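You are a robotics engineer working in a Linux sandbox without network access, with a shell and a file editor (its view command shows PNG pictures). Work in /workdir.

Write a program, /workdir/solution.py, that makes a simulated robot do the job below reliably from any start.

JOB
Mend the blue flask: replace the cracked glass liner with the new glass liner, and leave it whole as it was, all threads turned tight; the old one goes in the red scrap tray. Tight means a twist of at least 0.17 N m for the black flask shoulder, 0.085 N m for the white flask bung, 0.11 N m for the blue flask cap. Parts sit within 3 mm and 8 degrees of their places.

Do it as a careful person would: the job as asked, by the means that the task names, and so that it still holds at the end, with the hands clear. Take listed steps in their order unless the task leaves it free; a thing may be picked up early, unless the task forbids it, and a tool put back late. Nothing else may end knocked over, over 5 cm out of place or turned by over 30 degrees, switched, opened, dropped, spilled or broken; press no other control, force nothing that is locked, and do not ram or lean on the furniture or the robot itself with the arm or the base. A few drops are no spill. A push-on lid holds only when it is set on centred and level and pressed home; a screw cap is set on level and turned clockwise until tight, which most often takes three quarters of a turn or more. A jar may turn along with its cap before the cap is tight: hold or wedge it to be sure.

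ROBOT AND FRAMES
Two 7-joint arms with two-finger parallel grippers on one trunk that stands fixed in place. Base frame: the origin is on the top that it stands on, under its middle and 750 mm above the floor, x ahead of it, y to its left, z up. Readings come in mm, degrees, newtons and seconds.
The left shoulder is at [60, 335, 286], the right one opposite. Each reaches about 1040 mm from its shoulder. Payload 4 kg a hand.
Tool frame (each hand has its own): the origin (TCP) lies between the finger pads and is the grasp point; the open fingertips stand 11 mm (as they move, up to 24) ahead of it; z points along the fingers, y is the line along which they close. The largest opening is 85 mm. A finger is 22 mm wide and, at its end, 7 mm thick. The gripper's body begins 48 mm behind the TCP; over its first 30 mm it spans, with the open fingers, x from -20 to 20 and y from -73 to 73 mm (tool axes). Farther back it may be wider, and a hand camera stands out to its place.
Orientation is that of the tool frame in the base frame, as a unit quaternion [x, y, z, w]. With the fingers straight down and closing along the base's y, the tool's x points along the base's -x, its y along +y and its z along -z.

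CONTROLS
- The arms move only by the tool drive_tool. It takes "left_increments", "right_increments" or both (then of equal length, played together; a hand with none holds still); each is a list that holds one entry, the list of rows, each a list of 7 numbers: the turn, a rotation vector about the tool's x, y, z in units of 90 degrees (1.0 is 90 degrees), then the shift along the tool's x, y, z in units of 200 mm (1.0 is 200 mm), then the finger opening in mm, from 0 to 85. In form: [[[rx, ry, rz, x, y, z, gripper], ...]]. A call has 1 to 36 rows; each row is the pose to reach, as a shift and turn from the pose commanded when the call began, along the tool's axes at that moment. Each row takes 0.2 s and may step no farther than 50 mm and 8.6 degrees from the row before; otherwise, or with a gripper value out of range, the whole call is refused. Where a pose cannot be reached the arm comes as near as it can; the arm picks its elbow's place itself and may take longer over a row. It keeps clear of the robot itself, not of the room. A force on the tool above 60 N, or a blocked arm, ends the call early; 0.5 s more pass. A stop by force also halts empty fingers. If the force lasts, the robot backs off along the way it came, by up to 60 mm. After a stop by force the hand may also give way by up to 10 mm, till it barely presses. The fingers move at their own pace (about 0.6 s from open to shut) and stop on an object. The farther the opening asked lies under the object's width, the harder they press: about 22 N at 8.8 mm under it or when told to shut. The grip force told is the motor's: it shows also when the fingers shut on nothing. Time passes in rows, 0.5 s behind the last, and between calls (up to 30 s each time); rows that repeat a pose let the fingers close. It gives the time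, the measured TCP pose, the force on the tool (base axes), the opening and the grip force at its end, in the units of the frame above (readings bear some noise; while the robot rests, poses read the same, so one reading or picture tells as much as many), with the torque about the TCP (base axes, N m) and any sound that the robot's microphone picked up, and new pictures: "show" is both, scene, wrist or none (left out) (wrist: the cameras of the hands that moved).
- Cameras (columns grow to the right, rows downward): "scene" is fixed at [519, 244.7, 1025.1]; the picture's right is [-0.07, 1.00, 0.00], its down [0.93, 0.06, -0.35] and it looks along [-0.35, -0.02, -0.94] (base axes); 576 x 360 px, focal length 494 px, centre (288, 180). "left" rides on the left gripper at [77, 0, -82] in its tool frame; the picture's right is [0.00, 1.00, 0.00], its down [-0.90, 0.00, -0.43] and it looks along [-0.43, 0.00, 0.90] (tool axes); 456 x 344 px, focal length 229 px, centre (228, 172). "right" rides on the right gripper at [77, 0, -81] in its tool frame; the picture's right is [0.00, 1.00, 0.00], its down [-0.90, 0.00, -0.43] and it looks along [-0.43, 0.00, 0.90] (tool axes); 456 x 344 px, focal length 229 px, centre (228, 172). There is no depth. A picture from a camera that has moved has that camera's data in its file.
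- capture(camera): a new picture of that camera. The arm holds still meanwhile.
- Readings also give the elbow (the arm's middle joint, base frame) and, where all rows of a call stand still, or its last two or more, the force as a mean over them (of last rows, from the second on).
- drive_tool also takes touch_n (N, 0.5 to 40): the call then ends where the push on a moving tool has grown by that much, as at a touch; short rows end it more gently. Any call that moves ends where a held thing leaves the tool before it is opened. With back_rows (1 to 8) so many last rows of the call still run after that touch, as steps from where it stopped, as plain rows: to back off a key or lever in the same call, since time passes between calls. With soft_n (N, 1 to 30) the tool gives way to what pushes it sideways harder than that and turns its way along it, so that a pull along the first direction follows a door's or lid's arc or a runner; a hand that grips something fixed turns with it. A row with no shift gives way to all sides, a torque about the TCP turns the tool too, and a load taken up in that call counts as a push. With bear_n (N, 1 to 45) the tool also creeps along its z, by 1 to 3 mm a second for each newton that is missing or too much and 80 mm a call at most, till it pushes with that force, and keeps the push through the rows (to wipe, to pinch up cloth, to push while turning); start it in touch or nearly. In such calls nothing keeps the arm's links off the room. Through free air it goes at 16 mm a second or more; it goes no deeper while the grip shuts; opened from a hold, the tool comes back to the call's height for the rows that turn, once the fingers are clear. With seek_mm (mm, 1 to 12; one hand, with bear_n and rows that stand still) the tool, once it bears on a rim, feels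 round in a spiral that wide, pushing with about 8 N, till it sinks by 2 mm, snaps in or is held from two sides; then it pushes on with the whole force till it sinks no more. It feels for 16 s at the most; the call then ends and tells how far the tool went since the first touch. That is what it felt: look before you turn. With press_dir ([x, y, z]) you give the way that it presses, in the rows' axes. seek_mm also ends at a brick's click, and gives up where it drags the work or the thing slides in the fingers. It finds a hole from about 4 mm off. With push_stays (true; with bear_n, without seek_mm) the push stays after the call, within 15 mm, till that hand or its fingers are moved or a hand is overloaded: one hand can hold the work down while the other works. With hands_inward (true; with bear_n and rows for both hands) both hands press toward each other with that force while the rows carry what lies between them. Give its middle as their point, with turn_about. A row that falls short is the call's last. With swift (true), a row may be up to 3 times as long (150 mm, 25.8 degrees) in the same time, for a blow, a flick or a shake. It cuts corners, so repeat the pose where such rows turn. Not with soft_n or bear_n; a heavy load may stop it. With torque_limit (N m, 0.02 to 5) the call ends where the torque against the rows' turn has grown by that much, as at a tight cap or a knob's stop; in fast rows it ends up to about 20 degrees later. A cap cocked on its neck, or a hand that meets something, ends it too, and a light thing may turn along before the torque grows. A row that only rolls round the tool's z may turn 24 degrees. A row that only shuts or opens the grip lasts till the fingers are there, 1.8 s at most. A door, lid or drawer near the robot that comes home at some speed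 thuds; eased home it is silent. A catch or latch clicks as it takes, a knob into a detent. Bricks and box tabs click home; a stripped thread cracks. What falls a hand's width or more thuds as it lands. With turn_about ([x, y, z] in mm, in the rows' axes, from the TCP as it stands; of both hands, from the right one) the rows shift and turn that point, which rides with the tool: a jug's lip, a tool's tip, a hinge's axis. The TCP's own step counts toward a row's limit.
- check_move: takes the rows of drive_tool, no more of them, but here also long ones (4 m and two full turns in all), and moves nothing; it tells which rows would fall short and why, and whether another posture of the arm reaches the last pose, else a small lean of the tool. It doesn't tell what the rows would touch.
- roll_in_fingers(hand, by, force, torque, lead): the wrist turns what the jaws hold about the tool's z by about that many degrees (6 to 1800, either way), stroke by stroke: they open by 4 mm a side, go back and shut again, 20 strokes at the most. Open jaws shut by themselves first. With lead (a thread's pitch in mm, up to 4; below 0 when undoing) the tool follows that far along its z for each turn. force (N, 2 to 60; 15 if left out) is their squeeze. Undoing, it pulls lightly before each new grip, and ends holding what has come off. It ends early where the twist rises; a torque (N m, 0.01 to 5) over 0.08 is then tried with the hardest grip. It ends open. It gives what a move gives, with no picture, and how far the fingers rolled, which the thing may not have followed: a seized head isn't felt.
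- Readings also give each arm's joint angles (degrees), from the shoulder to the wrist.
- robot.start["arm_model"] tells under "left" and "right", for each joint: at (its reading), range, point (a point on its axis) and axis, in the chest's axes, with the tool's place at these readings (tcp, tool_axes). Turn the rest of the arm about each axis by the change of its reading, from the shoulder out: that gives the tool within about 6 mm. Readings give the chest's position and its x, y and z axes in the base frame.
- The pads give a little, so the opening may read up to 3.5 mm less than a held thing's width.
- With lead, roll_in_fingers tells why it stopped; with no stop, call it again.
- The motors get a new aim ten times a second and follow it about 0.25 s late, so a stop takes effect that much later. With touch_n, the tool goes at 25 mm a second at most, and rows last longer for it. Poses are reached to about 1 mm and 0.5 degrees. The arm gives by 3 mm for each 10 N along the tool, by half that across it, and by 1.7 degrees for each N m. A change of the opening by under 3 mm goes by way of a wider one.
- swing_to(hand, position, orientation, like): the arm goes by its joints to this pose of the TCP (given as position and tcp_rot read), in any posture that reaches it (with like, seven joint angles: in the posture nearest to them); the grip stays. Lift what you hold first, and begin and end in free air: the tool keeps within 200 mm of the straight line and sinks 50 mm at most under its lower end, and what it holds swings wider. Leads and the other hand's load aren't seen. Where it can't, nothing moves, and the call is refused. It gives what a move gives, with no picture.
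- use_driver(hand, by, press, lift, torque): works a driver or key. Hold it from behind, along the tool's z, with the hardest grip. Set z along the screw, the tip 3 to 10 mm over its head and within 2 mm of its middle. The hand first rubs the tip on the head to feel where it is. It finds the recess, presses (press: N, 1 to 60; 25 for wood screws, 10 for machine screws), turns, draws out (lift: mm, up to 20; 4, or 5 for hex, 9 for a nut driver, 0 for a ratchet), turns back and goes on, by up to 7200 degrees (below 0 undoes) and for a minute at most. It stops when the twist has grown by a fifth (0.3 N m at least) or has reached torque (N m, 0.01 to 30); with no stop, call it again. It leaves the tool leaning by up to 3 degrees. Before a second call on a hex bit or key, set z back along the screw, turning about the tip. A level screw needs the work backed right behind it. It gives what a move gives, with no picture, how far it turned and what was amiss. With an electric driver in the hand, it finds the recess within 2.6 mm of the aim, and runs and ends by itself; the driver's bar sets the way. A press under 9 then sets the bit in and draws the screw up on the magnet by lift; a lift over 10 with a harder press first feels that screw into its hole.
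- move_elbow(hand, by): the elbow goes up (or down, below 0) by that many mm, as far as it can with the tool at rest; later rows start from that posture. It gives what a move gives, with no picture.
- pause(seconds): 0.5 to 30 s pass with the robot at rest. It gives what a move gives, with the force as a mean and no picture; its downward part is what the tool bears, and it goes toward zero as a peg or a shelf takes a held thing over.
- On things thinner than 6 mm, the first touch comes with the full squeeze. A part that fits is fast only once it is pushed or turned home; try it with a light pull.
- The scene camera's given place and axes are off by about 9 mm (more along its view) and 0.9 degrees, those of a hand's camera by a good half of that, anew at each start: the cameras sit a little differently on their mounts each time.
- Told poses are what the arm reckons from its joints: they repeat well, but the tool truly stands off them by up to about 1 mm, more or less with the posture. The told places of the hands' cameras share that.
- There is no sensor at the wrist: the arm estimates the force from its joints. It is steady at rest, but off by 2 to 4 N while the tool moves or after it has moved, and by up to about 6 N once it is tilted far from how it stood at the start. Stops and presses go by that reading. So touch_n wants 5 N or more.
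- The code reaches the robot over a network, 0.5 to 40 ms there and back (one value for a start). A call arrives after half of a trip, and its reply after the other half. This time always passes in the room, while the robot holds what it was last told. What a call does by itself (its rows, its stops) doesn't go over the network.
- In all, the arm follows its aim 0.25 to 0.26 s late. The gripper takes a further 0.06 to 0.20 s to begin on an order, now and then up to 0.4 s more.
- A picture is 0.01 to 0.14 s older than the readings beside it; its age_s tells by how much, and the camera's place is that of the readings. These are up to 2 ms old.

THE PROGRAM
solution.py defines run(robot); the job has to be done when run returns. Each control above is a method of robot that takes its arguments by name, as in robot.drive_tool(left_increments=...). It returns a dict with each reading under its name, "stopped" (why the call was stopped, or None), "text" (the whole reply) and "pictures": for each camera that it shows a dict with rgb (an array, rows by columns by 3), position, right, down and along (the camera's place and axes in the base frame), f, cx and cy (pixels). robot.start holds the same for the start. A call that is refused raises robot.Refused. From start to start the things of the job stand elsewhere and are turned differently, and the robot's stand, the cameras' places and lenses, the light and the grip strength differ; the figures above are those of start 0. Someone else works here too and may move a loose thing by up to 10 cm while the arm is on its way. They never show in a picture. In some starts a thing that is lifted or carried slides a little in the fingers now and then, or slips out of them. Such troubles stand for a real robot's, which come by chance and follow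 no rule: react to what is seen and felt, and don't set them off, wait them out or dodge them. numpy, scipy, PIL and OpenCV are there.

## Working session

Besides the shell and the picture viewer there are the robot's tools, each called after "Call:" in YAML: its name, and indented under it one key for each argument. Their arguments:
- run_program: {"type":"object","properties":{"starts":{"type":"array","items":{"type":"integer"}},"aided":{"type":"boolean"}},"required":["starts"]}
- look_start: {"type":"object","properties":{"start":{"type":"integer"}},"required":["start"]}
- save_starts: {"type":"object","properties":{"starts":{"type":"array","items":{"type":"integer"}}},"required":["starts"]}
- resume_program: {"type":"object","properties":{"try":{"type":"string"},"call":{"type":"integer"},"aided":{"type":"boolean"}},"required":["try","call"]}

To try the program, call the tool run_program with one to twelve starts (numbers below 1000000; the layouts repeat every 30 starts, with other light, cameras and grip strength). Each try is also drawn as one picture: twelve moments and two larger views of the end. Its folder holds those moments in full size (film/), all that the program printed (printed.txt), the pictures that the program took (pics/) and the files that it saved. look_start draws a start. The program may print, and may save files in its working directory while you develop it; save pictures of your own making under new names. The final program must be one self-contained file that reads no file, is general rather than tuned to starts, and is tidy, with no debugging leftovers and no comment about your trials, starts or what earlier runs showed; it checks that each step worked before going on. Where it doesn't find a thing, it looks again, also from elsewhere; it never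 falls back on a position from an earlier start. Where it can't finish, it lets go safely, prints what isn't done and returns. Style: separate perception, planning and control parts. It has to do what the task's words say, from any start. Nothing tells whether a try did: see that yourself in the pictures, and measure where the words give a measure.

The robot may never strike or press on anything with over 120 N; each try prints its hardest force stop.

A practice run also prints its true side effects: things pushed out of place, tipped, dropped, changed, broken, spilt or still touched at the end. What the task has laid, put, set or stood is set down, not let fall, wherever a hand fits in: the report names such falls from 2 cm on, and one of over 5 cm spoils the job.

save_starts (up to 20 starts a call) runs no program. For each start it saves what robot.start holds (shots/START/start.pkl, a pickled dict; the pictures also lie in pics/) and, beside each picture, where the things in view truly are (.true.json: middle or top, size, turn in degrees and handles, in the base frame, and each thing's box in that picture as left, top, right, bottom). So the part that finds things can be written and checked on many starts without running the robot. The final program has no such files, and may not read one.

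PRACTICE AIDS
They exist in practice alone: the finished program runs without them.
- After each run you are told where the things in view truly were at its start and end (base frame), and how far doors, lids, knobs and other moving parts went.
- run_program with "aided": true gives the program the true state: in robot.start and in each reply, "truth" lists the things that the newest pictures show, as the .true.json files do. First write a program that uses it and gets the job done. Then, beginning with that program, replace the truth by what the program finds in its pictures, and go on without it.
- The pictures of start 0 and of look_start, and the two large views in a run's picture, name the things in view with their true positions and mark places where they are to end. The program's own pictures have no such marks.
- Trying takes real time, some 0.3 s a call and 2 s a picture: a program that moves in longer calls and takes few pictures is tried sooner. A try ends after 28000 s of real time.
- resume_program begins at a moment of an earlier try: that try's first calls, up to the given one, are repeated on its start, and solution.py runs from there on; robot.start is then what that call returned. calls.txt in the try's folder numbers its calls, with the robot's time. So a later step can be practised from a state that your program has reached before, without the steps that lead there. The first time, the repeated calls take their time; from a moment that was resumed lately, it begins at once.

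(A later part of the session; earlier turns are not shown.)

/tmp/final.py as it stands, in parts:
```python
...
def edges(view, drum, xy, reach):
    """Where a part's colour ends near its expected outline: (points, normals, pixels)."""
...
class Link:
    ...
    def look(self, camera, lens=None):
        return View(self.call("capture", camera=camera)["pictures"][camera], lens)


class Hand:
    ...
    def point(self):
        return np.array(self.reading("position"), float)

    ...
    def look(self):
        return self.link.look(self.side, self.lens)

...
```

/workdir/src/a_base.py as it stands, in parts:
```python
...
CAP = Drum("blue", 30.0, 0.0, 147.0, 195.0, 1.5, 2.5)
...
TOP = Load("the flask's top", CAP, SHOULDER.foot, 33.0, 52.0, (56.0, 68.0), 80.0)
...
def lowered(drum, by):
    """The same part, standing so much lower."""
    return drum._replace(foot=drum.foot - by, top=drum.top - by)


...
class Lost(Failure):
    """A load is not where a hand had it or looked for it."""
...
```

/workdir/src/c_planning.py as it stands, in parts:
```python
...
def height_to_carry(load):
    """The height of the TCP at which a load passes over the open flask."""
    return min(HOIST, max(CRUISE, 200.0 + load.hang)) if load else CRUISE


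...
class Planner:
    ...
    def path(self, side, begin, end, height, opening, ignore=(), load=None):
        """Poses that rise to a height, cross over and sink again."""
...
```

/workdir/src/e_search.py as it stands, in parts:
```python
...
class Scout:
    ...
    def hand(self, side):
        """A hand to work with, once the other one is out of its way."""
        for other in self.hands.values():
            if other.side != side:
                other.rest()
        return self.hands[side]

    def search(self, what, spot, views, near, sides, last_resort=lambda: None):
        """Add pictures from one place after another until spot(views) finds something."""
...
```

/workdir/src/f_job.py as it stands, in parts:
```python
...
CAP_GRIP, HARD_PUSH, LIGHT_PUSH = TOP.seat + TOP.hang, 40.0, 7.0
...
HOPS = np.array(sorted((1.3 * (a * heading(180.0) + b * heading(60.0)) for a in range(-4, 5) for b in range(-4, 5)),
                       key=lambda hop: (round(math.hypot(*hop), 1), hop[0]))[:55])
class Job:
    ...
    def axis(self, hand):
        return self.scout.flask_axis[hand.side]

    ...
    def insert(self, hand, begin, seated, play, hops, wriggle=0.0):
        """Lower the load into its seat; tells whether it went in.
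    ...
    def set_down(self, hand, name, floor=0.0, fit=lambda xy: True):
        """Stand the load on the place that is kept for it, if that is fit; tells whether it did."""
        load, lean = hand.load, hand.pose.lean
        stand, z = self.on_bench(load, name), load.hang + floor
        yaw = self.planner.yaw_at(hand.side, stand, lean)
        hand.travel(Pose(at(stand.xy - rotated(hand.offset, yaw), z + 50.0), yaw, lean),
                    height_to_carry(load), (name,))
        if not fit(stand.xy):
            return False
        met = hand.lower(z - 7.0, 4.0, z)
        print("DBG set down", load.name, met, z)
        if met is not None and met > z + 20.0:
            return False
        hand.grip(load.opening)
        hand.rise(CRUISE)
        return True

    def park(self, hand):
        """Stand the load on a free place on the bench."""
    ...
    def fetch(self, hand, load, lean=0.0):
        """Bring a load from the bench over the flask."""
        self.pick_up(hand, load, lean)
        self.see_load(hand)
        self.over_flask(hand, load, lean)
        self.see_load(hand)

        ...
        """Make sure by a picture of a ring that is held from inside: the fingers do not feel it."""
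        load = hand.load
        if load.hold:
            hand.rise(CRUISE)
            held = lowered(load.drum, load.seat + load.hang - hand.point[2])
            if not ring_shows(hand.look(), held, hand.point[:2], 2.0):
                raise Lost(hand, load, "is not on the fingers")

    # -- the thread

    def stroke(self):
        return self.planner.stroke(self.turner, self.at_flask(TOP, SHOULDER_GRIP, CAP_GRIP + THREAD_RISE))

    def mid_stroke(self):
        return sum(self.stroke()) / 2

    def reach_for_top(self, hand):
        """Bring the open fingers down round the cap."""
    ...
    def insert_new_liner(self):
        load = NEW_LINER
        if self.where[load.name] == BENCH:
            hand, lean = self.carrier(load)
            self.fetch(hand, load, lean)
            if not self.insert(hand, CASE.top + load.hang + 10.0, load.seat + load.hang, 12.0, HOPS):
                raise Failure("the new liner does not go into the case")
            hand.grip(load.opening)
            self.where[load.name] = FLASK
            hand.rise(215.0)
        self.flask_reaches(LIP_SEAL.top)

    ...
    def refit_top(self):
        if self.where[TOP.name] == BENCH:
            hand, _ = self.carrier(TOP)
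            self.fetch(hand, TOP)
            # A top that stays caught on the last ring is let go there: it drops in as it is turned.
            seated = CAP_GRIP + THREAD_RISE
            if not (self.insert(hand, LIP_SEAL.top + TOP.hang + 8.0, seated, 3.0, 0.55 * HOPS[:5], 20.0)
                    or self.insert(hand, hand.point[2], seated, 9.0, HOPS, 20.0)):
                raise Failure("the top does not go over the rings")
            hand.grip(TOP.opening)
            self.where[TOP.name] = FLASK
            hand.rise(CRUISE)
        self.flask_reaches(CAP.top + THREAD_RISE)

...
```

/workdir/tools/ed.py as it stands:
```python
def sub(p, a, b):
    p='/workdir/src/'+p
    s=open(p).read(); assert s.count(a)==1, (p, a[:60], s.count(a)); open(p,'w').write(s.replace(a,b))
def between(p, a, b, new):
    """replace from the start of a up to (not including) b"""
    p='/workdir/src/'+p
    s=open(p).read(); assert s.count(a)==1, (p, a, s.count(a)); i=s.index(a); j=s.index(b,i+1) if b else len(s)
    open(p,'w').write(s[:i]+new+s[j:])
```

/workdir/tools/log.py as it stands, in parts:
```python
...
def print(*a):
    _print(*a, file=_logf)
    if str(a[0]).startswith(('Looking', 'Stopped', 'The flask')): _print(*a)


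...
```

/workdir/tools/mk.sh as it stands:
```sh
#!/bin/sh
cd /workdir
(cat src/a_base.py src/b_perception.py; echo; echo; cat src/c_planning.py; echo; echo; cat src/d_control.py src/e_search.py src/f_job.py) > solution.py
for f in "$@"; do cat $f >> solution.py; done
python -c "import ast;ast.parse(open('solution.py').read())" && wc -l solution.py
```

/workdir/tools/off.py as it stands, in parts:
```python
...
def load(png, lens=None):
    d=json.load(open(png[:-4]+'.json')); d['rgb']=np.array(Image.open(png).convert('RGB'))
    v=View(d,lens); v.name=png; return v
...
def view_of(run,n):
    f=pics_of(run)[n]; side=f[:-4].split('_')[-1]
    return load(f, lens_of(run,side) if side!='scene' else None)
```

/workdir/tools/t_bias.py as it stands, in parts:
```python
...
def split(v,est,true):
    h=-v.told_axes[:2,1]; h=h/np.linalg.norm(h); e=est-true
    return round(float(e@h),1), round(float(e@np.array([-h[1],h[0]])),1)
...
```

```bash
cd /workdir && ls runs/074_start119/pics | tail -20; sed -n 1,417p src/b_perception.py | grep -n "^def \|^class \|    def "; sed -n '/^def drum_likeness/,/^def peak/p;/^def ring_shows/,/^def /p;/^def locate_load/,/^def /p' src/b_perception.py
```

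```text
051_left.json
051_left.png
055_left.json
055_left.png
128_left.json
128_left.png
140_left.json
140_left.png
143_left.json
143_left.png
152_left.json
152_left.png
155_left.json
155_left.png
158_left.json
158_left.png
167_left.json
167_left.png
175_left.json
175_left.png
14:class Lens:
17:    def __init__(self):
21:class View:
24:    def __init__(self, picture, lens=None):
34:    def camera(self, error=None):
39:    def project(self, points, error=None):
45:    def sample(self, image, points):
49:    def shade(self, colour):
56:def picked(image, pixels):
61:def ramp(values, low, high):
65:def balanced(rgb):
74:def shade_of(rgb, colour):
84:def grid(centre, reach, step):
90:def raised(places, z):
94:def peak(places, scores):
99:def clear_of(places, posts, gap):
103:def coloured(view, colour, places, radius, heights, angles=(-50, -25, 0, 25, 50)):
114:def drum_likeness(view, drum, places):
124:def flask_likeness(view, places):
131:def spot_flask(views):
138:def spot_drum(views, drum, around, reach, elsewhere=()):
146:def outline(view, drum, xy, count=80):
165:def edges(view, drum, xy, reach):
185:def fit_outline(views, drum, xy, calibrate=False):
193:        def misses(values):
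199:        def cost(values):
210:def locate(view, drum, around, reach):
220:def mouth_likeness(view, places, top):
231:    def on_circle(size, *terms):
236:    def edge_on(size):
243:def spot_liner(views, around, reach, elsewhere, clutter):
261:def locate_mouth(view, top, around, reach):
269:def sight_mouth(views, top, around):
281:def locate_load(view, load, around, reach):
288:def ring_shows(view, ring, axis, play=0.0):
296:def perches(ring, axis):
308:def perch_likeness(views, ring, axis, perch):
323:def find_perch(views, ring, axis):
331:def is_seated(perch):
335:def on_flask(views, load, axis):
344:def tray_floor(views, around, reach):
362:def spot_tray(views, around, reach):
370:def in_tray(view, xy):
376:def robot_mask(view, capsules):
390:def bare_bench(view, capsules):
401:def clutter_of(views, capsules):
def drum_likeness(view, drum, places):
    """How much the picture shows a part at each place: its colour, and none around it."""
    all_round = range(0, 360, 30)
    face = (drum.radius + drum.bore) / 2 if drum.bore else drum.radius - 7.0
    top = coloured(view, drum.colour, places, face, [drum.top], all_round)
    side = coloured(view, drum.colour, places, drum.radius, [(drum.foot + 3 * drum.top) / 4])
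    around = coloured(view, drum.colour, places, 1.3 * drum.radius, [drum.top], range(90, 271, 30))
    return (0.7 * top + 0.3 * side) * (1.0 - around)


def flask_likeness(view, places):
    """How much the picture shows a blue cap, black band and blue case at each place."""
    band = coloured(view, "black", places, SHOULDER.radius, (128, 139), (-50, 0, 50))
    case = coloured(view, "blue", places, CASE.radius, (55, 80, 100), (-50, 0, 50))
    return drum_likeness(view, CAP, places) * (0.3 + 0.35 * band + 0.35 * case)


def spot_flask(views):
    """The rough place of the whole flask, or None."""
    places = grid((200.0, 50.0), (250.0, 850.0), 6.0)
    place, likeness = peak(places, sum(flask_likeness(view, places) for view in views))
    return place if likeness > 0.2 else None


def spot_drum(views, drum, around, reach, elsewhere=()):
    """The rough place of a coloured part, clear of some posts, or None."""
    places = grid(around, reach, 3.0)
    likeness = sum(drum_likeness(view, drum, places) for view in views)
    place, likeness = peak(places, likeness * clear_of(places, elsewhere, drum.radius - 5.0))
    return place if likeness > 0.6 else None


def outline(view, drum, xy, count=80):
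    """A part's silhouette: points relative to its axis, and outward normals in the picture."""
    circle = np.array([heading(angle) for angle in np.arange(0.0, 360.0, 4.0)])
    points = np.vstack([raised(circle * radius, z) for radius, z in (
        (drum.radius, drum.foot), (drum.radius - drum.taper, drum.top - drum.bevel),
        (drum.radius - drum.taper - drum.bevel, drum.top))])
    pixels = view.project(points + at(xy, 0.0))
    if np.isnan(pixels).any():
        return np.zeros((0, 3)), np.zeros((0, 2))
    hull = cv2.convexHull(pixels.astype(np.float32), returnPoints=False)[:, 0]
    hull = np.append(hull, hull[0])
    sides = np.diff(pixels[hull], axis=0)
    marks = np.concatenate([[0.0], np.cumsum(np.linalg.norm(sides, axis=1))])
    stops = np.linspace(0.0, marks[-1], count, endpoint=False)
    along = sides[np.searchsorted(marks, stops, side="right") - 1]
    return (np.stack([np.interp(stops, marks, column) for column in points[hull].T], 1),
            np.stack([along[:, 1], -along[:, 0]], 1) / np.linalg.norm(along, axis=1, keepdims=True))


def edges(view, drum, xy, reach):
    """Where a part's colour ends near its expected outline: (points, normals, pixels)."""
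    points, normals = outline(view, drum, xy)
    steps = np.arange(-reach - 3.0, reach + 3.1, 0.5)
    expected = view.project(points + at(xy, 0.0))
    track = expected[:, None] + steps[:, None] * normals[:, None]
    rgb = np.stack([picked(view.rgb[..., channel], track) for channel in range(3)], -1)
    shade = picked(view.shade(drum.colour), track)
    slope = np.linalg.norm(np.gradient(rgb, axis=1), axis=-1)[:, 6:-6]
    inside, outside = shade[:, 2:-10], np.maximum(shade[:, 9:-3], shade[:, 12:])
    ending = np.nan_to_num(inside - outside) > 0.6
    rows = np.arange(len(points))
    best = np.argmax(np.nan_to_num(slope) * ending, axis=1).clip(1, slope.shape[1] - 2)
    before, middle, after = (slope[rows, best + k] for k in (-1, 0, 1))
    found = ending[rows, best] & (middle > before) & (middle >= after) & (middle > 4.0)
    between = (after - before)[found] / (4 * middle - 2 * before - 2 * after)[found]
    shift = steps[6:-6][best[found]] + 0.5 * between
    return points[found], normals[found], expected[found] + shift[:, None] * normals[found]


def fit_outline(views, drum, xy, calibrate=False):
    """(xy, the share of the outline that fits).  It can correct the views' lens as well."""
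    lens, share = views[0].lens, 0.0
    for reach in (14.0, 8.0, 4.0, 3.0) if calibrate else (7.0, 3.0, 3.0):
        found = [edges(view, drum, xy, reach) for view in views]
        if sum(len(points) for points, _, _ in found) < 12:
            return xy, 0.0

        def misses(values):
            error = values[2:] if calibrate else None
            return np.concatenate([
                ((view.project(points + at(values, 0.0), error) - pixels) * normals).sum(1)
                for view, (points, normals, pixels) in zip(views, found)])

        def cost(values):
            robust = np.log1p((misses(values) / (0.2 * reach)) ** 2) ** 0.5 * np.sign(misses(values))
            return np.append(robust, values[2:] / MOUNT_PLAY if calibrate else [])

        values = optimize.least_squares(cost, np.append(xy, lens.error if calibrate else [])).x
        xy, share = values[:2], np.sum(np.abs(misses(values)) < 1.2) / (80.0 * len(views))
        if calibrate:
            lens.error = values[2:]
    return xy, float(share)


def locate(view, drum, around, reach):
    """The exact place of a coloured part near a place, or None."""
    places = grid(around, reach, 1.5)
    xy, likeness = peak(places, drum_likeness(view, drum, places))
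    if likeness < 0.33:
        return None
    fitted, share = fit_outline([view], drum, xy)
    return fitted if share > 0.15 and distance(fitted, xy) < 8.0 else xy


def mouth_likeness(view, places, top):
    """How much the picture shows a liner's mouth, a light ring round a hole, at each place."""
    step = places[1, 0, 0] - places[0, 0, 0]
    light = view.sample(np.log(view.rgb.mean(-1) + 25.0), raised(places, top))
    slopes = np.nan_to_num([ndimage.gaussian_filter(light, 0.7 / step, order=order) / step
                            for order in ((1, 0), (0, 1))])
    x, y = (slopes / np.hypot(np.hypot(*slopes), 0.05)).astype(np.float32)
    offsets = grid((0.0, 0.0), NECK_RADIUS + 3.0, step)
    radius = np.linalg.norm(offsets, axis=-1)
    u, v = np.moveaxis(offsets, -1, 0) / np.maximum(radius, step)

    def on_circle(size, *terms):
        weights = np.exp(-0.5 * ((radius - size) / 0.6) ** 2)
        return sum(cv2.filter2D(field, -1, (kernel * weights / weights.sum()).astype(np.float32),
                                borderType=cv2.BORDER_CONSTANT) for field, kernel in terms)

    def edge_on(size):
        return on_circle(size, (x * x - y * y, u * u - v * v), (x * y, 4 * u * v))

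    brighter = on_circle(MOUTH_RADIUS, (x, u), (y, v))
    return (edge_on(MOUTH_RADIUS) + edge_on(NECK_RADIUS) + brighter) / 3.0


def spot_liner(views, around, reach, elsewhere, clutter):
    """The rough place of a liner that stands on the open bench, clear of some posts, or None."""
    places = grid(around, reach, 1.0)
    votes = ndimage.uniform_filter(sum(
        ndimage.maximum_filter(ramp(mouth_likeness(view, places, LINER_HEIGHT), 0.3, 0.6), 5)
        for view in views), 3)
    votes *= clear_of(places, elsewhere, LINER_RADIUS - 5.0)
    for _ in range(8):
        place, count = peak(places, votes)
        if count < 1.3:
            break
        near = clutter[np.linalg.norm(clutter[:, :2] - place, axis=1) < 60.0]
        if np.sum((2.0 * near[:, 2]) ** 2 * (near[:, 3] > 60.0)) < 0.5 * math.pi * 60.0 ** 2:
            return place
        votes[np.linalg.norm(places - place, axis=-1) < 20.0] = 0.0
    return None


def locate_mouth(view, top, around, reach):
    """The exact place of a liner's mouth at a height, or None."""
    places = grid(around, reach + 25.0, 0.25)
    near = np.linalg.norm(places - around, axis=-1) <= reach
    place, likeness = peak(places, mouth_likeness(view, places, top) * near)
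    return place if likeness > 0.4 else None


def sight_mouth(views, top, around):
    """The place of a liner's mouth, or None, from views that err alike along their lines of sight."""
    sightings = [(view, locate_mouth(view, top, around, 14.0)) for view in views]
    sightings = [(view, place) for view, place in sightings if place is not None]
    if len(sightings) < 2:
        return None
    rows = [np.column_stack([np.eye(2), heading(bearing(place - view.camera()[0][:2]))])
            for view, place in sightings]
    places = [place for _, place in sightings]
    return np.linalg.lstsq(np.vstack(rows + [[0.0, 0.0, 0.15]]), np.append(places, 0.0), rcond=None)[0][:2]


def locate_load(view, load, around, reach):
def locate_load(view, load, around, reach):
    """The exact place of a load that stands on the bench, or None."""
    """The exact place of a load that stands on the bench, or None."""
    if load.drum:
    if load.drum:
        return locate(view, lowered(load.drum, load.seat), around, reach)
        return locate(view, lowered(load.drum, load.seat), around, reach)
    return locate_mouth(view, LINER_HEIGHT, around, reach)
    return locate_mouth(view, LINER_HEIGHT, around, reach)




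def ring_shows(view, ring, axis, play=0.0):
def ring_shows(view, ring, axis, play=0.0):
def ring_shows(view, ring, axis, play=0.0):
    """Whether the near side of a ring shows at its height, about an axis."""
    """Whether the near side of a ring shows at its height, about an axis."""
    places = grid(axis, play, 1.0)
    places = grid(axis, play, 1.0)
    angles = (-30, -15, 0, 15, 30)
    angles = (-30, -15, 0, 15, 30)
    return max(coloured(view, ring.colour, places, ring.radius, (ring.foot + 3.0, ring.top - 3.0), angles).max(),
    return max(coloured(view, ring.colour, places, ring.radius, (ring.foot + 3.0, ring.top - 3.0), angles).max(),
               coloured(view, ring.colour, places, (ring.radius + ring.bore) / 2, [ring.top], angles).max()) > 0.6
               coloured(view, ring.colour, places, (ring.radius + ring.bore) / 2, [ring.top], angles).max()) > 0.6




def perches(ring, axis):
def perches(ring, axis):
    """The ways in which a loose ring can rest on the neck: level, or cocked on the rim."""
    half = (ring.top - ring.foot) / 2
    for z in np.arange(ring.foot + half, NECK_TOP + half + 1.0, 4.5):
        yield Perch(at(axis, z), 0.0, 0.0)
    for tilt in np.arange(20.0, 61.0, 5.0):
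        aside = NECK_RADIUS + heading(tilt) @ (-ring.bore, half)
        for toward in np.arange(0.0, 360.0, 15.0):
            yield Perch(at(axis + aside * heading(toward), NECK_TOP - np.interp(tilt, (35, 55), (2.5, 5.5))),
                        tilt, toward)


def perch_likeness(views, ring, axis, perch):
    """The share of a perched ring that has its colour, of what the neck does not hide."""
    circle = np.array([heading(angle) for angle in range(0, 360, 10)]) * (ring.radius + ring.bore) / 2
    turn = Rotation.from_euler("ZY", [perch.toward, perch.tilt], degrees=True)
    points = perch.middle + turn.apply(np.vstack([raised(circle, z) for z in (-3.0, 3.0)]))
    shown = []
    for view in views:
        rays = view.camera()[0] - points
        parts = np.linspace(0.0, 1.0, 6)[:, None] * np.maximum(NECK_TOP - points[:, 2], 0.0) / rays[:, 2]
        passing = np.linalg.norm((points + parts[..., None] * rays)[..., :2] - axis, axis=-1).min(0)
        shown += list(view.sample(view.shade(ring.colour), points[
            (passing > NECK_RADIUS) | (points[:, 2] > NECK_TOP)]))
    return np.nan_to_num(shown).mean()


def find_perch(views, ring, axis):
    """How a ring rests on the neck, or None if it is not there."""
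    likeness, perch = max(((perch_likeness(views, ring, axis, perch), perch) for perch in perches(ring, axis)),
                          key=lambda option: option[0])
    print("DBG perch", round(likeness, 2), perch)
    return perch if likeness > 0.35 else None


def is_seated(perch):
    return perch.middle[2] < BUFFER_RING.top + 2.0


def on_flask(views, load, axis):
    """Whether a load rests in or on the flask, in its seat or caught above it."""
    if load.drum is None:
        return sight_mouth(views, NECK_TOP, axis) is not None
    if load.drum is BUFFER_RING:
        return find_perch(views, BUFFER_RING, axis) is not None
    return any(spot_drum(views, lowered(load.drum, -rise), axis, 9.0) is not None for rise in range(0, 25, 6))


def tray_floor(views, around, reach):
    """(places, depth): how far each place lies inside the red tray, in mm."""
    places = grid(around, reach, 3.0)
    depth = np.zeros(places.shape[:2])
    for view in views:
        red = cv2.morphologyEx(np.uint8(view.shade("red") > 0.5), cv2.MORPH_OPEN, np.ones((5, 5)))
        outlines = cv2.findContours(red, cv2.RETR_EXTERNAL, cv2.CHAIN_APPROX_SIMPLE)[0]
        if not outlines:
            continue
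        largest = max(map(cv2.contourArea, outlines))
        pieces = [piece for piece in outlines if cv2.contourArea(piece) >= 0.2 * largest]
        whole = cv2.fillConvexPoly(np.zeros(red.shape, np.float32), cv2.convexHull(np.vstack(pieces)), 1.0)
        inside = np.all([view.sample(whole, raised(places, z)) > 0.5 for z in (0.0, TRAY_RIM)], 0)
        if red.sum() > 0.4 * whole.sum():
            depth = np.maximum(depth, 3.0 * ndimage.distance_transform_edt(np.pad(inside, 1))[1:-1, 1:-1])
    return places, depth


def spot_tray(views, around, reach):
    """The place where a liner stands farthest from the tray's walls, or None."""
    places, depth = tray_floor(views, around, reach)
    if depth.max() < LINER_RADIUS + 15.0:
        return None
    return places[depth >= depth.max() - 4.0].mean(0)


def in_tray(view, xy):
    """Whether a liner stands clear of the tray's walls at a place."""
    _, depth = tray_floor([view], xy, 90.0)
    return depth[len(depth) // 2, len(depth) // 2] > LINER_RADIUS + 8.0


def robot_mask(view, capsules):
    """The pixels that the camera's own fingers or other parts of the robot may cover."""
    mask = np.zeros(view.rgb.shape[:2], np.uint8)
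    mask[int(0.62 * len(mask)):] = 1
    place, axes = view.camera()
    for begin, end, radius in capsules:
        for point in np.linspace(begin, end, 20):
            depth = (point - place) @ axes[:, 2]
            if depth > 30.0:
                size = 1.15 * radius * view.focal * distance(point, place) ** 0.5 / depth ** 1.5
                cv2.circle(mask, view.project(point).astype(int).tolist(), int(size), 1, -1)
    return mask > 0


def bare_bench(view, capsules):
    """For each pixel, whether it shows the plain grey bench."""
    smooth = cv2.GaussianBlur(view.rgb, (0, 0), 1.2)
    light = smooth.mean(-1)
    plain = ((np.ptp(smooth, axis=-1) < 0.10 * light + 3.0) & (light > 45.0)
             & (ndimage.morphological_gradient(light, 5) < 0.12 * light + 2.0)
             & ~robot_mask(view, capsules))
    usual = np.median(light[plain]) if plain.any() else 0.0
    return (plain & (light > 0.55 * usual) & (light < 1.45 * usual)).astype(np.float32)


def clutter_of(views, capsules):
    """What stands on the bench or was not seen, as rows of x, y, radius and height.

    A point is empty where the bench or the tray shows through it in two pictures.
    """
    places, step = grid(*MAPPED), MAPPED[2]
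    levels = np.arange(0.0, 300.0, step)
    clear = np.zeros(levels.shape + places.shape[:2])
    for view in views:
        bench = bare_bench(view, capsules)
        low = np.maximum(bench, view.shade("red"))
        clear += [view.sample(low if z > TRAY_RIM else bench, raised(places, z)) > 0.5 for z in levels]
    clear[:, [0, -1]] = clear[:, :, [0, -1]] = 0
    clear[-1] = 2
    heights = levels[np.argmax(clear >= 2, 0)]
    return np.column_stack([places[heights > 0], np.full(np.sum(heights > 0), step / 2),
                            heights[heights > 0]])
```

```bash
cd /workdir && cat runs/074_start119/calls.txt | sed -n 122,132p | cut -c1-150; ls runs/074_start118/pics | grep png | tr '\n' ' '; python - <<'E'
from PIL import Image
import glob
fs=['runs/074_start119/pics/128_left.png','runs/074_start119/pics/140_left.png']
for s in (118,117,115,150):
    p=sorted(glob.glob(f'runs/074_start{s}/pics/*.png'))
    n=[f for f in p if int(f.split('/')[-1][:3])>100][0]; fs.append(n)
print(fs)
im=Image.new('RGB',(456*3,344*2))
for i,f in enumerate(fs): im.paste(Image.open(f),((i%3)*456,(i//3)*344))
im.save('/tmp/m.png')
E
grep -n "DBG" runs/074_start137/log.txt | sed -n '/hover the flask/,$p' | cut -c1-110 | head -70; grep -n "DBG" runs/074_start114/log.txt | sed -n '/hover the new/,$p' | cut -c1-110 | head -60
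```

```text
122 313.2 s drive_tool
123 313.2 s capture
124 318.9 s drive_tool
125 318.9 s capture
126 324.7 s drive_tool
127 326.9 s drive_tool
128 327.8 s drive_tool
129 329.4 s drive_tool
130 338.0 s drive_tool
131 340.3 s drive_tool
132 341.2 s drive_tool
000_left.png 000_right.png 000_scene.png 011_scene.png 014_right.png 017_right.png 020_right.png 024_right.png 027_right.png 030_right.png 037_left.png 040_left.png 043_left.png 045_left.png 048_left.png 051_left.png 120_right.png 141_right.png 144_right.png 146_right.png 173_right.png 180_right.png 182_right.png 184_right.png 188_right.png 190_right.png 257_right.png 259_right.png 261_right.png 265_right.png 267_right.png 275_right.png 278_right.png 295_right.png 297_right.png 299_right.png 303_right.png 305_right.png 307_right.png 310_right.png 312_right.png 345_right.png 347_right.png 425_scene.png ['runs/074_start119/pics/128_left.png', 'runs/074_start119/pics/140_left.png', 'runs/074_start118/pics/120_right.png', 'runs/074_start117/pics/115_right.png', 'runs/074_start115/pics/116_left.png', 'runs/074_start150/pics/127_right.png']
448:DBG hover the flask's top [310.1 276.1] None
472:DBG hover the flask's top [309.2 276.6] None
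483:DBG insert [0. 0.] 181.1 177.0
485:DBG wriggle 181.1
494:DBG insert [-0.7  0. ] 181.3 177.0
496:DBG wriggle 181.1
504:DBG insert [-0.4 -0.6] 181.0 177.0
506:DBG wriggle 175.9
541:DBG ledge 167.2 166.4
543:DBG tighten 0.799999999999983 90.0754709513572 None [-0.96, 0.23, -0.02]
550:DBG ledge 166.4 166.4
552:DBG tighten 0.0 85.54194472562301 stopped in row 12 (right hand): the torque grew by the amount asked; the
558:DBG ledge 165.3 166.4
560:DBG tighten -1.0999999999999943 2.186378799109036 stopped in row 2 (right hand): the torque grew by the am
568:DBG cap 20.0 178.3 3.058343192018583 stopped in row 3 (right hand): the torque grew by the amount asked; t
176:DBG hover the new liner [239.5 525.7] [239.37733566 524.53393659]
189:DBG insert [0. 0.] 247.3 167.0
195:DBG insert [-1.3  0. ] 247.3 167.0
201:DBG insert [-0.7 -1.1] 247.3 167.0
207:DBG insert [-0.6  1.1] 247.0 167.0
213:DBG insert [ 0.6 -1.1] 247.0 167.0
219:DBG insert [0.7 1.1] 247.2 167.0
225:DBG insert [ 1.3 -0. ] 247.3 167.0
232:DBG insert [-2.  -1.1] 247.5 167.0
239:DBG insert [-2.   1.1] 247.3 167.0
245:DBG insert [-0.  -2.3] 247.1 167.0
251:DBG insert [0.  2.3] 246.4 167.0
257:DBG insert [ 2.  -1.1] 247.2 167.0
263:DBG insert [2.  1.1] 247.0 167.0
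269:DBG insert [-2.6  0. ] 247.3 167.0
278:DBG insert [-1.3 -2.3] 167.4 167.0
290:DBG press 15.5 167.0 166.0
299:DBG neck [175.74193715 347.22867721]
307:DBG hover the buffer ring [325.3  82.9] None
322:DBG insert [0. 0.] 190.6 190.5
332:DBG neck [175.94413479 347.22457814]
333:DBG perch 0.87 Perch(middle=array([175.94413479, 347.22457814, 143.5       ]), tilt=0.0, toward=0.0)
342:DBG neck [175.66166267 347.19731442]
348:DBG hover the pair of upper rings [302.7 177.9] None
362:DBG seals 171.8
369:DBG press 27.0 169.6 169.0
378:DBG hover the flask's top [289.3 272.3] None
392:DBG insert [0. 0.] 181.8 177.0
394:DBG wriggle 176.7
430:DBG ledge 167.8 166.5
432:DBG tighten 1.3000000000000114 90.00551247385863 None [-0.38, 0.6, 0.22]
439:DBG ledge 167.2 166.5
441:DBG tighten 0.6999999999999886 81.90776783681858 stopped in row 12 (right hand): the torque grew by the am
448:DBG ledge 166.1 166.5
450:DBG tighten -0.4000000000000057 8.378929086292317 stopped in row 3 (right hand): the torque grew by the am
459:DBG cap 20.0 180.5 1.9204431375944466 stopped in row 2 (right hand): the torque grew by the amount asked; 
```

View /tmp/m.png

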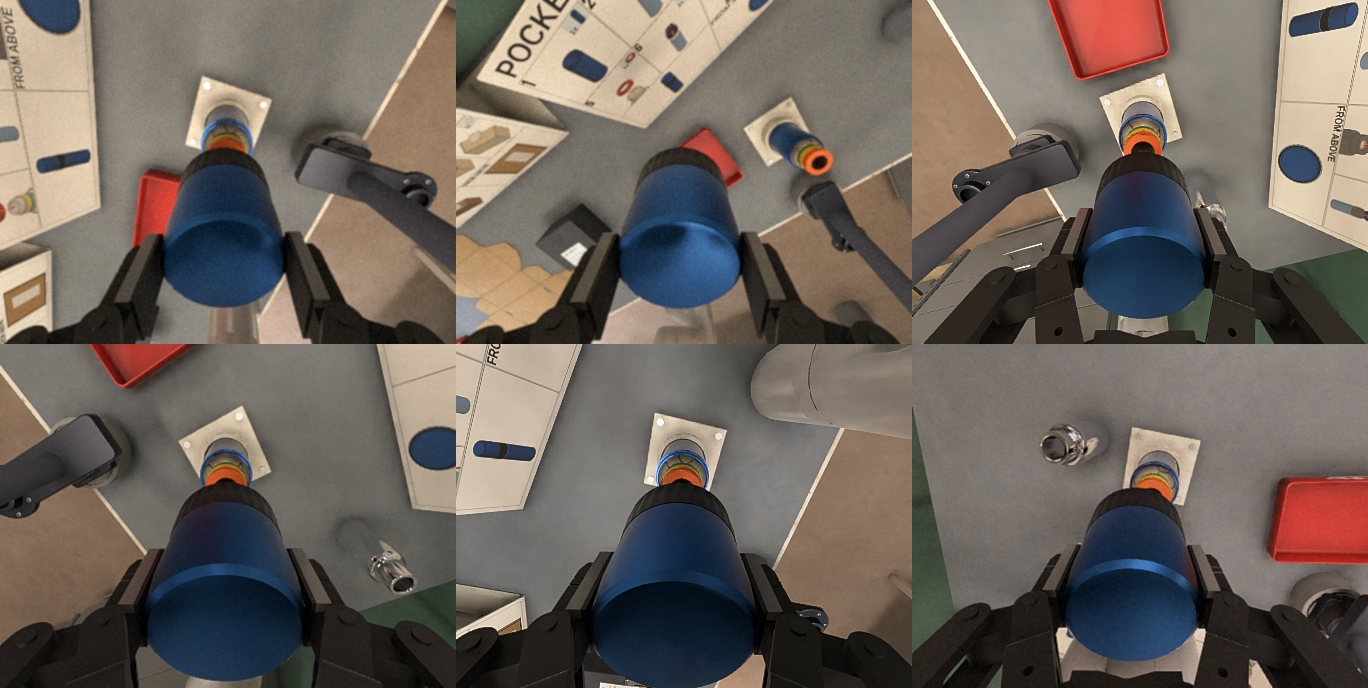

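```bash
cd /workdir && cat tools/off.py | head -40; cat runs/074_start119/pics/128_left.json | head -c 700; echo; python - <<'E'
import pickle
st=pickle.load(open('runs/074_start119/state1.pkl','rb')); print(st.keys(), st['job'].keys()); print({k:v for k,v in st.items() if k not in('things','clutter','job','overview')})
E
```

```text
"""offline helpers"""
import json,glob,pickle,re,sys,os
import numpy as np
from PIL import Image, ImageDraw
exec(''.join(open(f'/workdir/src/{n}').read() for n in ('a_base.py','b_perception.py','c_planning.py')))
def load(png, lens=None):
    d=json.load(open(png[:-4]+'.json')); d['rgb']=np.array(Image.open(png).convert('RGB'))
    v=View(d,lens); v.name=png; return v
def truth(s):
    T={}
    for f in glob.glob(f'/workdir/shots/{s%30}/pics/*.true.json'):
        for t in json.load(open(f))['things']: T[t['name']]=t
    return T
def txy(s,key):
    for n,t in truth(s).items():
        if key in n: return np.array(t.get('centre',t.get('top'))[:2])
def overlay(view, pts, scale=3, colour=(255,255,0), im=None):
    im=im or Image.fromarray(view.rgb.astype(np.uint8)).resize((view.rgb.shape[1]*scale,view.rgb.shape[0]*scale),Image.BICUBIC)
    d=ImageDraw.Draw(im)
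    for u,v in (np.asarray(pts)+.5)*scale:
        if np.isfinite(u): d.ellipse((u-1,v-1,u+1,v+1),fill=colour)
    return im
def montage(ims,cols,out):
    w=max(i.width for i in ims); h=max(i.height for i in ims)
    M=Image.new('RGB',(w*cols,h*((len(ims)+cols-1)//cols)))
    for i,im in enumerate(ims): M.paste(im,((i%cols)*w,(i//cols)*h))
    M.save(out)
def pics_of(run):
    looks=[int(l.split()[0][1:]) for l in open(f'{run}/log.txt') if re.match(r'#\d+ look',l)]
    files=[f for f in sorted(glob.glob(f'{run}/pics/[0-9]*.png')) if not os.path.basename(f).startswith('000')]
    return dict(zip(looks,files))
def lens_of(run,side):
    L=Lens()
    if os.path.exists(f'{run}/state1.pkl'): L.error=pickle.load(open(f'{run}/state1.pkl','rb'))['hands'][side]['err']
    return L
def view_of(run,n):
    f=pics_of(run)[n]; side=f[:-4].split('_')[-1]
    return load(f, lens_of(run,side) if side!='scene' else None)
{"position": [199.0, -70.3, 382.8], "right": [-0.9473, -0.3204, 0.0027], "down": [-0.2891, 0.8584, 0.4238], "along": [-0.1382, 0.4007, -0.9057], "f": 229.3, "cx": 228.0, "cy": 172.0, "age_s": 0.028}
dict_keys(['things', 'clutter', 'axis', 'job', 'hands', 'call']) dict_keys(['turner', 'tight_height', 'top_loose', 'where'])
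{'axis': {'right': array([174.17424541,   1.23115955]), 'left': array([174.53250961,   0.65743073])}, 'hands': {'left': {'err': array([  1.8273266 , -10.85383579,  10.20050222,   0.44557066,
        -0.0355851 ,  -0.08389015]), 'opening': 85.0, 'at_rest': False, 'aim': (array([272.97953152, 181.07012655, 420.        ]), array([[ 0.08715574,  0.9961947 ,  0.        ],
       [ 0.9961947 , -0.08715574,  0.        ],
       [ 0.        ,  0.        , -1.        ]])), 'pose': (array([272.97953152, 181.07012655, 420.        ]), -95.0, 0.0)}, 'right': {'err': array([-0.43115417,  1.07908611, -6.69521827, -0.09787973, -0.26253941,
        0.09883005]), 'opening': 85.0, 'at_rest': True, 'aim': (array([ 169.88074805, -565.44002463,  450.        ]), array([[ 0.42261826, -0.90630779,  0.        ],
       [-0.90630779, -0.42261826,  0.        ],
       [ 0.        ,  0.        , -1.        ]])), 'pose': (array([ 169.88074805, -565.44002463,  450.        ]), -245.0, 0.0)}}, 'call': 38}
```

```bash
cd /workdir && cat > /tmp/slide.py <<'EOF'
import sys,time; sys.path.insert(0,'tools')
from off import *
def sag_of(view, drum, xy):
    sags = np.arange(-4.0, 40.0, 2.0)
    counts = [len(edges(view, lowered(drum, sag), xy, 2.0)[0]) for sag in sags]
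    return sags[np.argmax(counts)], counts
for run in sorted(glob.glob('runs/074_start*')+glob.glob('runs/073_start*')+glob.glob('runs/067_start*')):
    L=open(run+'/log.txt').read().split('\n'); seen=0; k=0
    for i,l in enumerate(L):
        if l.startswith('DBG ledge'): seen+=1
        m=re.match(r'#(\d+) look (left|right)',l)
        if seen>=2 and m:
            prev=[x for x in L[:i] if 'p=[' in x][-1]
            w=float(re.search(r' w=([\d.]+)',prev)[1])
            if not 57.5<w<62: break
            p=np.array(eval(re.search(r'p=(\[.*?\])',prev)[1]))
            v=view_of(run,int(m[1])); t=time.time()
            s,c=sag_of(v,lowered(CAP,TOP.seat+TOP.hang-p[2]),p[:2])
            print(run[-12:],p[2],s,' '.join(f'{x:2d}' for x in c),round(time.time()-t,2))
EOF
python /tmp/slide.py
```

```text
067_start100 299.8 0.0  2 11 41 14  9  1  1  1  2  1  1  1  1  0  0  0  0  1  0  1  1  0 0.04
067_start101 300.0 0.0  3  2 30  8  5  1  1  1  3  1  0  0  1  1  1  1  2  0  3  1  2  1 0.03
067_start102 299.1 2.0  0  3 14 23 18  9  3  2  1  1  0  1  1  0  1  0  0  0  0  0  0  0 0.04
067_start103 299.6 0.0  2  6 19 17  5  6  5  5  4  2  2  0  1  0  0  0  0  0  1  0  0  0 0.03
067_start104 300.3 6.0  1  3  1  3  7  8  5  2  2  0  1  0  1  1  0  0  1  0  0  0  0  0 0.03
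067_start105 300.6 2.0  4  3  5 32 14  7  4  4  2  3  1  5  2  3  5  4  3  3  3  2  3  1 0.03
067_start106 299.0 0.0  3  4 41 18  5  5  3  4  2  1  2  2  2  0  2  1  0  2  0  1  1  1 0.03
067_start107 299.2 0.0  2  5 31 15  8  4  5  2  3  4  3  2  1  2  3  2  2  2  1  1  2  2 0.03
067_start108 300.7 2.0  1  3  2 27 16 14 13  5  3  1  2  1  0  0  0  1  0  0  0  0  0  0 0.03
067_start109 300.1 2.0  1  1 12 37 16  1  3  2  2  3  1  2  1  1  2  2  1  0  0  0  0  0 0.03
067_start110 299.9 0.0  1  6 42 16  3  5  2  2  2  1  2  1  0  0  1  1  1  0  1  1  1  1 0.03
067_start111 299.8 2.0  3  1  8 17 17 14  1  4  3  4  5  1  2  4  0  3  4  1  2  3  3  1 0.03
073_start112 300.0 2.0  0  1 13 26  6  3  1  0  1  0  1  1  2  0  1  3  2  2  1  3  1  1 0.03
073_start113 300.4 2.0  1  1  9 32 18 13 11  4  2  2  3  2  0  0  0  2  0  3  0  1  1  1 0.03
073_start120 300.7 4.0  3  5  6  6 12 10  5  3  2  2  2  2  2  3  2  1  2  1  1  2  1  2 0.03
073_start121 299.7 2.0  3  2 11 32 14 11  8  4  3  3  3  1  2  1  3  1  2  0  2  0  0  1 0.03
073_start122 300.3 2.0  1  0  6 33 14  6  2  3  4  2  1  3  2  1  1  0  0  2  1  0  0  1 0.03
073_start123 299.8 2.0  1  3 13 16  8  4  2  1  1  0  1  0  1  1  0  1  0  0  0  0  0  1 0.03
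073_start124 300.5 2.0  0  0 18 19 10  7  5  4  4  4  2  3  2  3  2  1  2  1  1  3  2  1 0.03
073_start125 299.8 2.0  3  1  9 19 15  3  3  0  2  4  1  1  2  1  2  1  2  0  0  0  0  0 0.03
073_start126 300.5 2.0  0  1  5 35 13  7  2  0  1  0  2  1  0  0  0  0  0  0  0  0  0  1 0.03
073_start127 299.8 0.0  1 11 16 10  7  6  4  2  4  5  1  2  2  2  2  4  1  3  1  2  2  1 0.03
073_start128 299.8 0.0  1  8 34  9  5  1  0  2  1  0  0  1  1  1  0  0  0  0  0  0  0  0 0.03
073_start129 300.0 0.0  1  3 24 20  6  5  4  1  3  1  2  1  0  1  1  1  1  1  2  1  1  0 0.03
074_start114 300.0 2.0  5  1 20 33 12  7  5  4  6  3  4  4  4  4  5  3  3  6  2  3  5  4 0.03
074_start115 299.6 2.0  2  1  6 20 13 10  6  0  3  2  3  2  1  1  0  1  0  3  1  2  1  2 0.03
074_start116 300.0 2.0  2  1 11 23 20  9  3  4  2  1  3  2  2  1  0  0  0  0  0  0  0  0 0.03
074_start117 300.7 2.0  2  1 12 24  9  2  2  2  1  0  0  0  0  0  0  0  0  1  1  0  0  0 0.03
074_start118 300.5 2.0  1  2  6 29 11  8  5  2  2  1  3  1  1  0  1  1  0  2  2  2  1  2 0.04
074_start119 299.7 28.0  0  0  0  0  1  1  0  3  2  1  3  1  2  3  6 14 41  8  2  1  1  0 0.03
074_start119 418.8 28.0  3  2  2  0  3  1  3  1  2  1  0  0  4  1  9 14 34  5  1  1  3  1 0.03
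074_start119 418.9 28.0  3  2  2  5  6  4  2  2  1  1  5  3  3  5  5  7 42 15 12  3  0  4 0.03
074_start119 419.7 28.0  2  3  2  4  3  5  5  2  4  2  3  4  4  4  6  7 37 17 12  3  2  2 0.03
074_start119 420.6 28.0  0  1  1  1  1  0  1  1  1  0  1  2  0  3  5 23 37  3  2  2  1  2 0.03
074_start119 419.6 28.0  0  0  2  1  1  3  2  2  2  2  2  1  1  2  7 20 34  7  2  0  2  3 0.03
074_start119 420.2 28.0  2  1  0  2  2  3  4  4  2  4  5  0  5  2  3 11 37 18  9  4  3  4 0.03
074_start119 419.3 28.0  1  1  1  1  1  1  2  2  3  2  0  0  2  2  3 20 31  8  4  0  4  1 0.03
074_start131 299.8 0.0  2  4 22 16  7  5  2  2  3  2  3  2  1  4  0  2  1  1  4  1  3  1 0.03
074_start137 300.3 0.0  0  2 17 10  9  7  4  5  3  2  4  3  2  2  1  1  1  1  1  1  2  1 0.03
074_start139 301.3 2.0  1  4 17 34  1  2  0  2  0  1  1  1  1  1  0  1  0  0  1  0  0  1 0.03
074_start150 300.1 0.0  2  5 27 16 10  5  5  4  4  4  4  5  2  2  3  2  2  1  3  2  1  1 0.03
074_start154 300.5 2.0  0  2 10 14  5  5  3  3  1  2  1  1  1  1  1  1  1  1  1  1  1  1 0.03
074_start155 300.7 2.0  1  2 19 23 17  2  2  2  3  2  2  1  0  0  0  0  1  0  0  0  0  0 0.03
```

```bash
cd /workdir && cat > /tmp/e4.py <<'EOF'
from ed import *
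sub('b_perception.py','''def mouth_likeness(view, places, top):''','''def sag_of(view, drum, xy):
    """How much lower than expected a coloured part shows on an upright axis."""
    return max(range(-4, 40, 2), key=lambda sag: len(edges(view, lowered(drum, sag), xy, 2.0)[0]))


def mouth_likeness(view, places, top):''')
sub('f_job.py','''        if met is not None and met > z + 20.0:
            return False
''','''        if met is not None and met > z + 20.0 and met > z + 8.0 + self.slide(hand):
            return False
''')
sub('f_job.py','''    # -- the thread
''','''    def slide(self, hand):
        """How far the top has slid down between the fingers.  Other loads are gripped too short for that."""
        if hand.load is not TOP:
            return 0.0
        return sag_of(hand.look(), lowered(CAP, CAP_GRIP - hand.point[2]), hand.point[:2])

    # -- the thread
''')
sub('f_job.py','''            self.fetch(hand, TOP)
''','''            self.fetch(hand, TOP)
            if self.slide(hand) > 8.0:
                self.park(hand)
                raise Lost(hand, TOP, "slid down between the fingers")
''')
sub('f_job.py','''CASE.top + load.hang + 10.0, load.seat + load.hang, 12.0, HOPS)''','''CASE.top + load.hang + 22.0, load.seat + load.hang, 22.0, HOPS)''')
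sub('c_planning.py','200.0 + load.hang','210.0 + load.hang')
EOF
PYTHONPATH=tools python /tmp/e4.py && tools/mk.sh tools/log.py; for f in runs/07[34]_start*/log.txt runs/067_start*/log.txt; do echo $f $(grep "DBG insert" $f | grep " 167.0$" | wc -l) $(grep "DBG insert" $f | grep " 167.0$" | tail -1); done | cut -c6-; python - <<'E'
import numpy as np,math
h=lambda a:np.array([math.cos(math.radians(a)),math.sin(math.radians(a))])
H=np.array(sorted((1.3 * (a * h(180.0) + b * h(60.0)) for a in range(-4, 5) for b in range(-4, 5)),key=lambda hop: (round(math.hypot(*hop), 1), hop[0]))[:55]); print(np.linalg.norm(H,axis=1).round(1))
E
grep -n "DBG" runs/074_start154/log.txt | sed -n '/hover the new/,$p' | grep -v "insert.*247" | cut -c1-110 | head -12; grep -A12 "DBG hover the new" runs/074_start154/log.txt | cut -c1-150
```

```text
1925 solution.py
073_start112/log.txt 4 DBG insert [-0.6 1.1] 167.2 167.0
073_start113/log.txt 2 DBG insert [-1.3 0. ] 166.9 167.0
073_start120/log.txt 1 DBG insert [0. 0.] 167.1 167.0
073_start121/log.txt 3 DBG insert [-0.7 -1.1] 167.6 167.0
073_start122/log.txt 1 DBG insert [0. 0.] 167.4 167.0
073_start123/log.txt 3 DBG insert [-0.7 -1.1] 167.1 167.0
073_start124/log.txt 4 DBG insert [-0.6 1.1] 167.2 167.0
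073_start125/log.txt 1 DBG insert [0. 0.] 166.9 167.0
073_start126/log.txt 4 DBG insert [-0.6 1.1] 167.0 167.0
073_start127/log.txt 1 DBG insert [0. 0.] 167.8 167.0
073_start128/log.txt 1 DBG insert [0. 0.] 167.9 167.0
073_start129/log.txt 1 DBG insert [0. 0.] 167.5 167.0
074_start114/log.txt 15 DBG insert [-1.3 -2.3] 167.4 167.0
074_start115/log.txt 7 DBG insert [ 1.3 -0. ] 167.1 167.0
074_start116/log.txt 8 DBG insert [-2. -1.1] 167.2 167.0
074_start117/log.txt 2 DBG insert [-1.3 0. ] 166.4 167.0
074_start118/log.txt 8 DBG insert [-2. -1.1] 166.8 167.0
074_start119/log.txt 0
074_start131/log.txt 2 DBG insert [-1.3 0. ] 166.3 167.0
074_start137/log.txt 20 DBG insert [-3.2 -1.1] 168.2 167.0
074_start139/log.txt 1 DBG insert [0. 0.] 166.7 167.0
074_start150/log.txt 5 DBG insert [ 0.6 -1.1] 166.5 167.0
074_start154/log.txt 27 DBG insert [0.7 3.4] 168.0 167.0
074_start155/log.txt 2 DBG insert [-1.3 0. ] 167.1 167.0
067_start100/log.txt 3 DBG insert [-0.7 -1.1] 166.9 167.0
067_start101/log.txt 4 DBG insert [-0.6 1.1] 166.7 167.0
067_start102/log.txt 4 DBG insert [-0.6 1.1] 166.5 167.0
067_start103/log.txt 2 DBG insert [-1.3 0. ] 166.7 167.0
067_start104/log.txt 1 DBG insert [0. 0.] 166.6 167.0
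067_start105/log.txt 2 DBG insert [-1.3 0. ] 167.0 167.0
067_start106/log.txt 2 DBG insert [-1.3 0. ] 166.4 167.0
067_start107/log.txt 3 DBG insert [-0.7 -1.1] 166.6 167.0
067_start108/log.txt 5 DBG insert [ 0.6 -1.1] 166.8 167.0
067_start109/log.txt 1 DBG insert [0. 0.] 167.3 167.0
067_start110/log.txt 4 DBG insert [-0.6 1.1] 167.4 167.0
067_start111/log.txt 1 DBG insert [0. 0.] 166.5 167.0
[0.  1.3 1.3 1.3 1.3 1.3 1.3 2.3 2.3 2.3 2.3 2.3 2.3 2.6 2.6 2.6 2.6 2.6
 2.6 3.4 3.4 3.4 3.4 3.4 3.4 3.4 3.4 3.4 3.4 3.4 3.4 3.9 3.9 3.9 3.9 3.9
 3.9 4.5 4.5 4.5 4.5 4.5 4.5 4.7 4.7 4.7 4.7 4.7 4.7 4.7 4.7 4.7 4.7 4.7
 4.7]
180:DBG hover the new liner [237.8 520.2] [237.2206165  518.51134886]
305:DBG insert [1.3 2.3] 246.9 167.0
368:DBG insert [0.7 3.4] 168.0 167.0
382:DBG press 15.5 166.6 166.0
391:DBG neck [175.42937244 352.61521665]
399:DBG hover the buffer ring [ 307.4 -119.9] None
413:DBG insert [0. 0.] 190.0 190.1
423:DBG neck [174.77258529 352.60567781]
424:DBG perch 0.83 Perch(middle=array([174.77258529, 352.60567781, 143.5       ]), tilt=0.0, toward=0.0)
433:DBG neck [174.99088156 352.71562651]
440:DBG hover the pair of upper rings [110.6 133.7] None
456:DBG seals 170.8
DBG hover the new liner [237.8 520.2] [237.2206165  518.51134886]
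#164 [386.9] l n=2  p=[236.6, 518.4, 185.1] yaw=-133 tilt=24.0 F=[0.0, 0.0, -0.2] w=56.0 e=[213, 397, 672]   
#165 [388.8] l n=7 {'touch_n': 7.0} p=[236.6, 517.7, 151.1] yaw=-133 tilt=24.0 F=[0.5, -1.2, 0.2] w=56.0 e=[235, 410, 659]   
#166 [389.7] l n=2  p=[236.9, 518.9, 151.3] yaw=-133 tilt=23.9 F=[0.8, -0.2, 0.9] w=56.0 e=[235, 410, 659]   
#167 [391.3] l n=1  p=[237.0, 518.9, 151.2] yaw=-133 tilt=23.9 F=[0.7, -0.3, 1.1] w=33.3 e=[235, 410, 659]   
#168 [392.7] l n=4  p=[237.1, 518.2, 181.0] yaw=-133 tilt=23.9 F=[-0.2, -0.1, -0.3] w=33.3 e=[216, 399, 670]   
#169 [397.6] l n=22  p=[174.8, 350.0, 330.0] yaw=-169 tilt=24.0 F=[-0.9, 0.2, -0.2] w=33.3 e=[0, 339, 701]   
#170 [399.9] l n=9  p=[175.4, 350.3, 291.0] yaw=-169 tilt=24.0 F=[-0.5, 0.6, 0.3] w=33.3 e=[15, 338, 704]   
#171 [403.7] l n=36 {'touch_n': 7.0} p=[175.8, 350.6, 247.5] yaw=-169 tilt=24.0 F=[-1.0, 0.2, 1.7] w=33.3 e=[41, 336, 705]  STOP the force on the tool
#172 [404.7] l n=2  p=[175.9, 350.7, 251.4] yaw=-169 tilt=24.0 F=[-0.3, 0.9, -0.4] w=33.3 e=[39, 336, 706]   
#173 [406.2] l n=36 {'touch_n': 7.0} p=[176.3, 350.7, 247.1] yaw=-169 tilt=24.0 F=[0.9, 0.1, 1.6] w=33.3 e=[42, 336, 706]  STOP the force on the tool 
DBG insert [0. 0.] 247.1 167.0
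#174 [407.3] l n=3  p=[175.4, 350.9, 252.0] yaw=-169 tilt=24.0 F=[-0.2, -1.2, -0.1] w=33.3 e=[38, 336, 706]   
```

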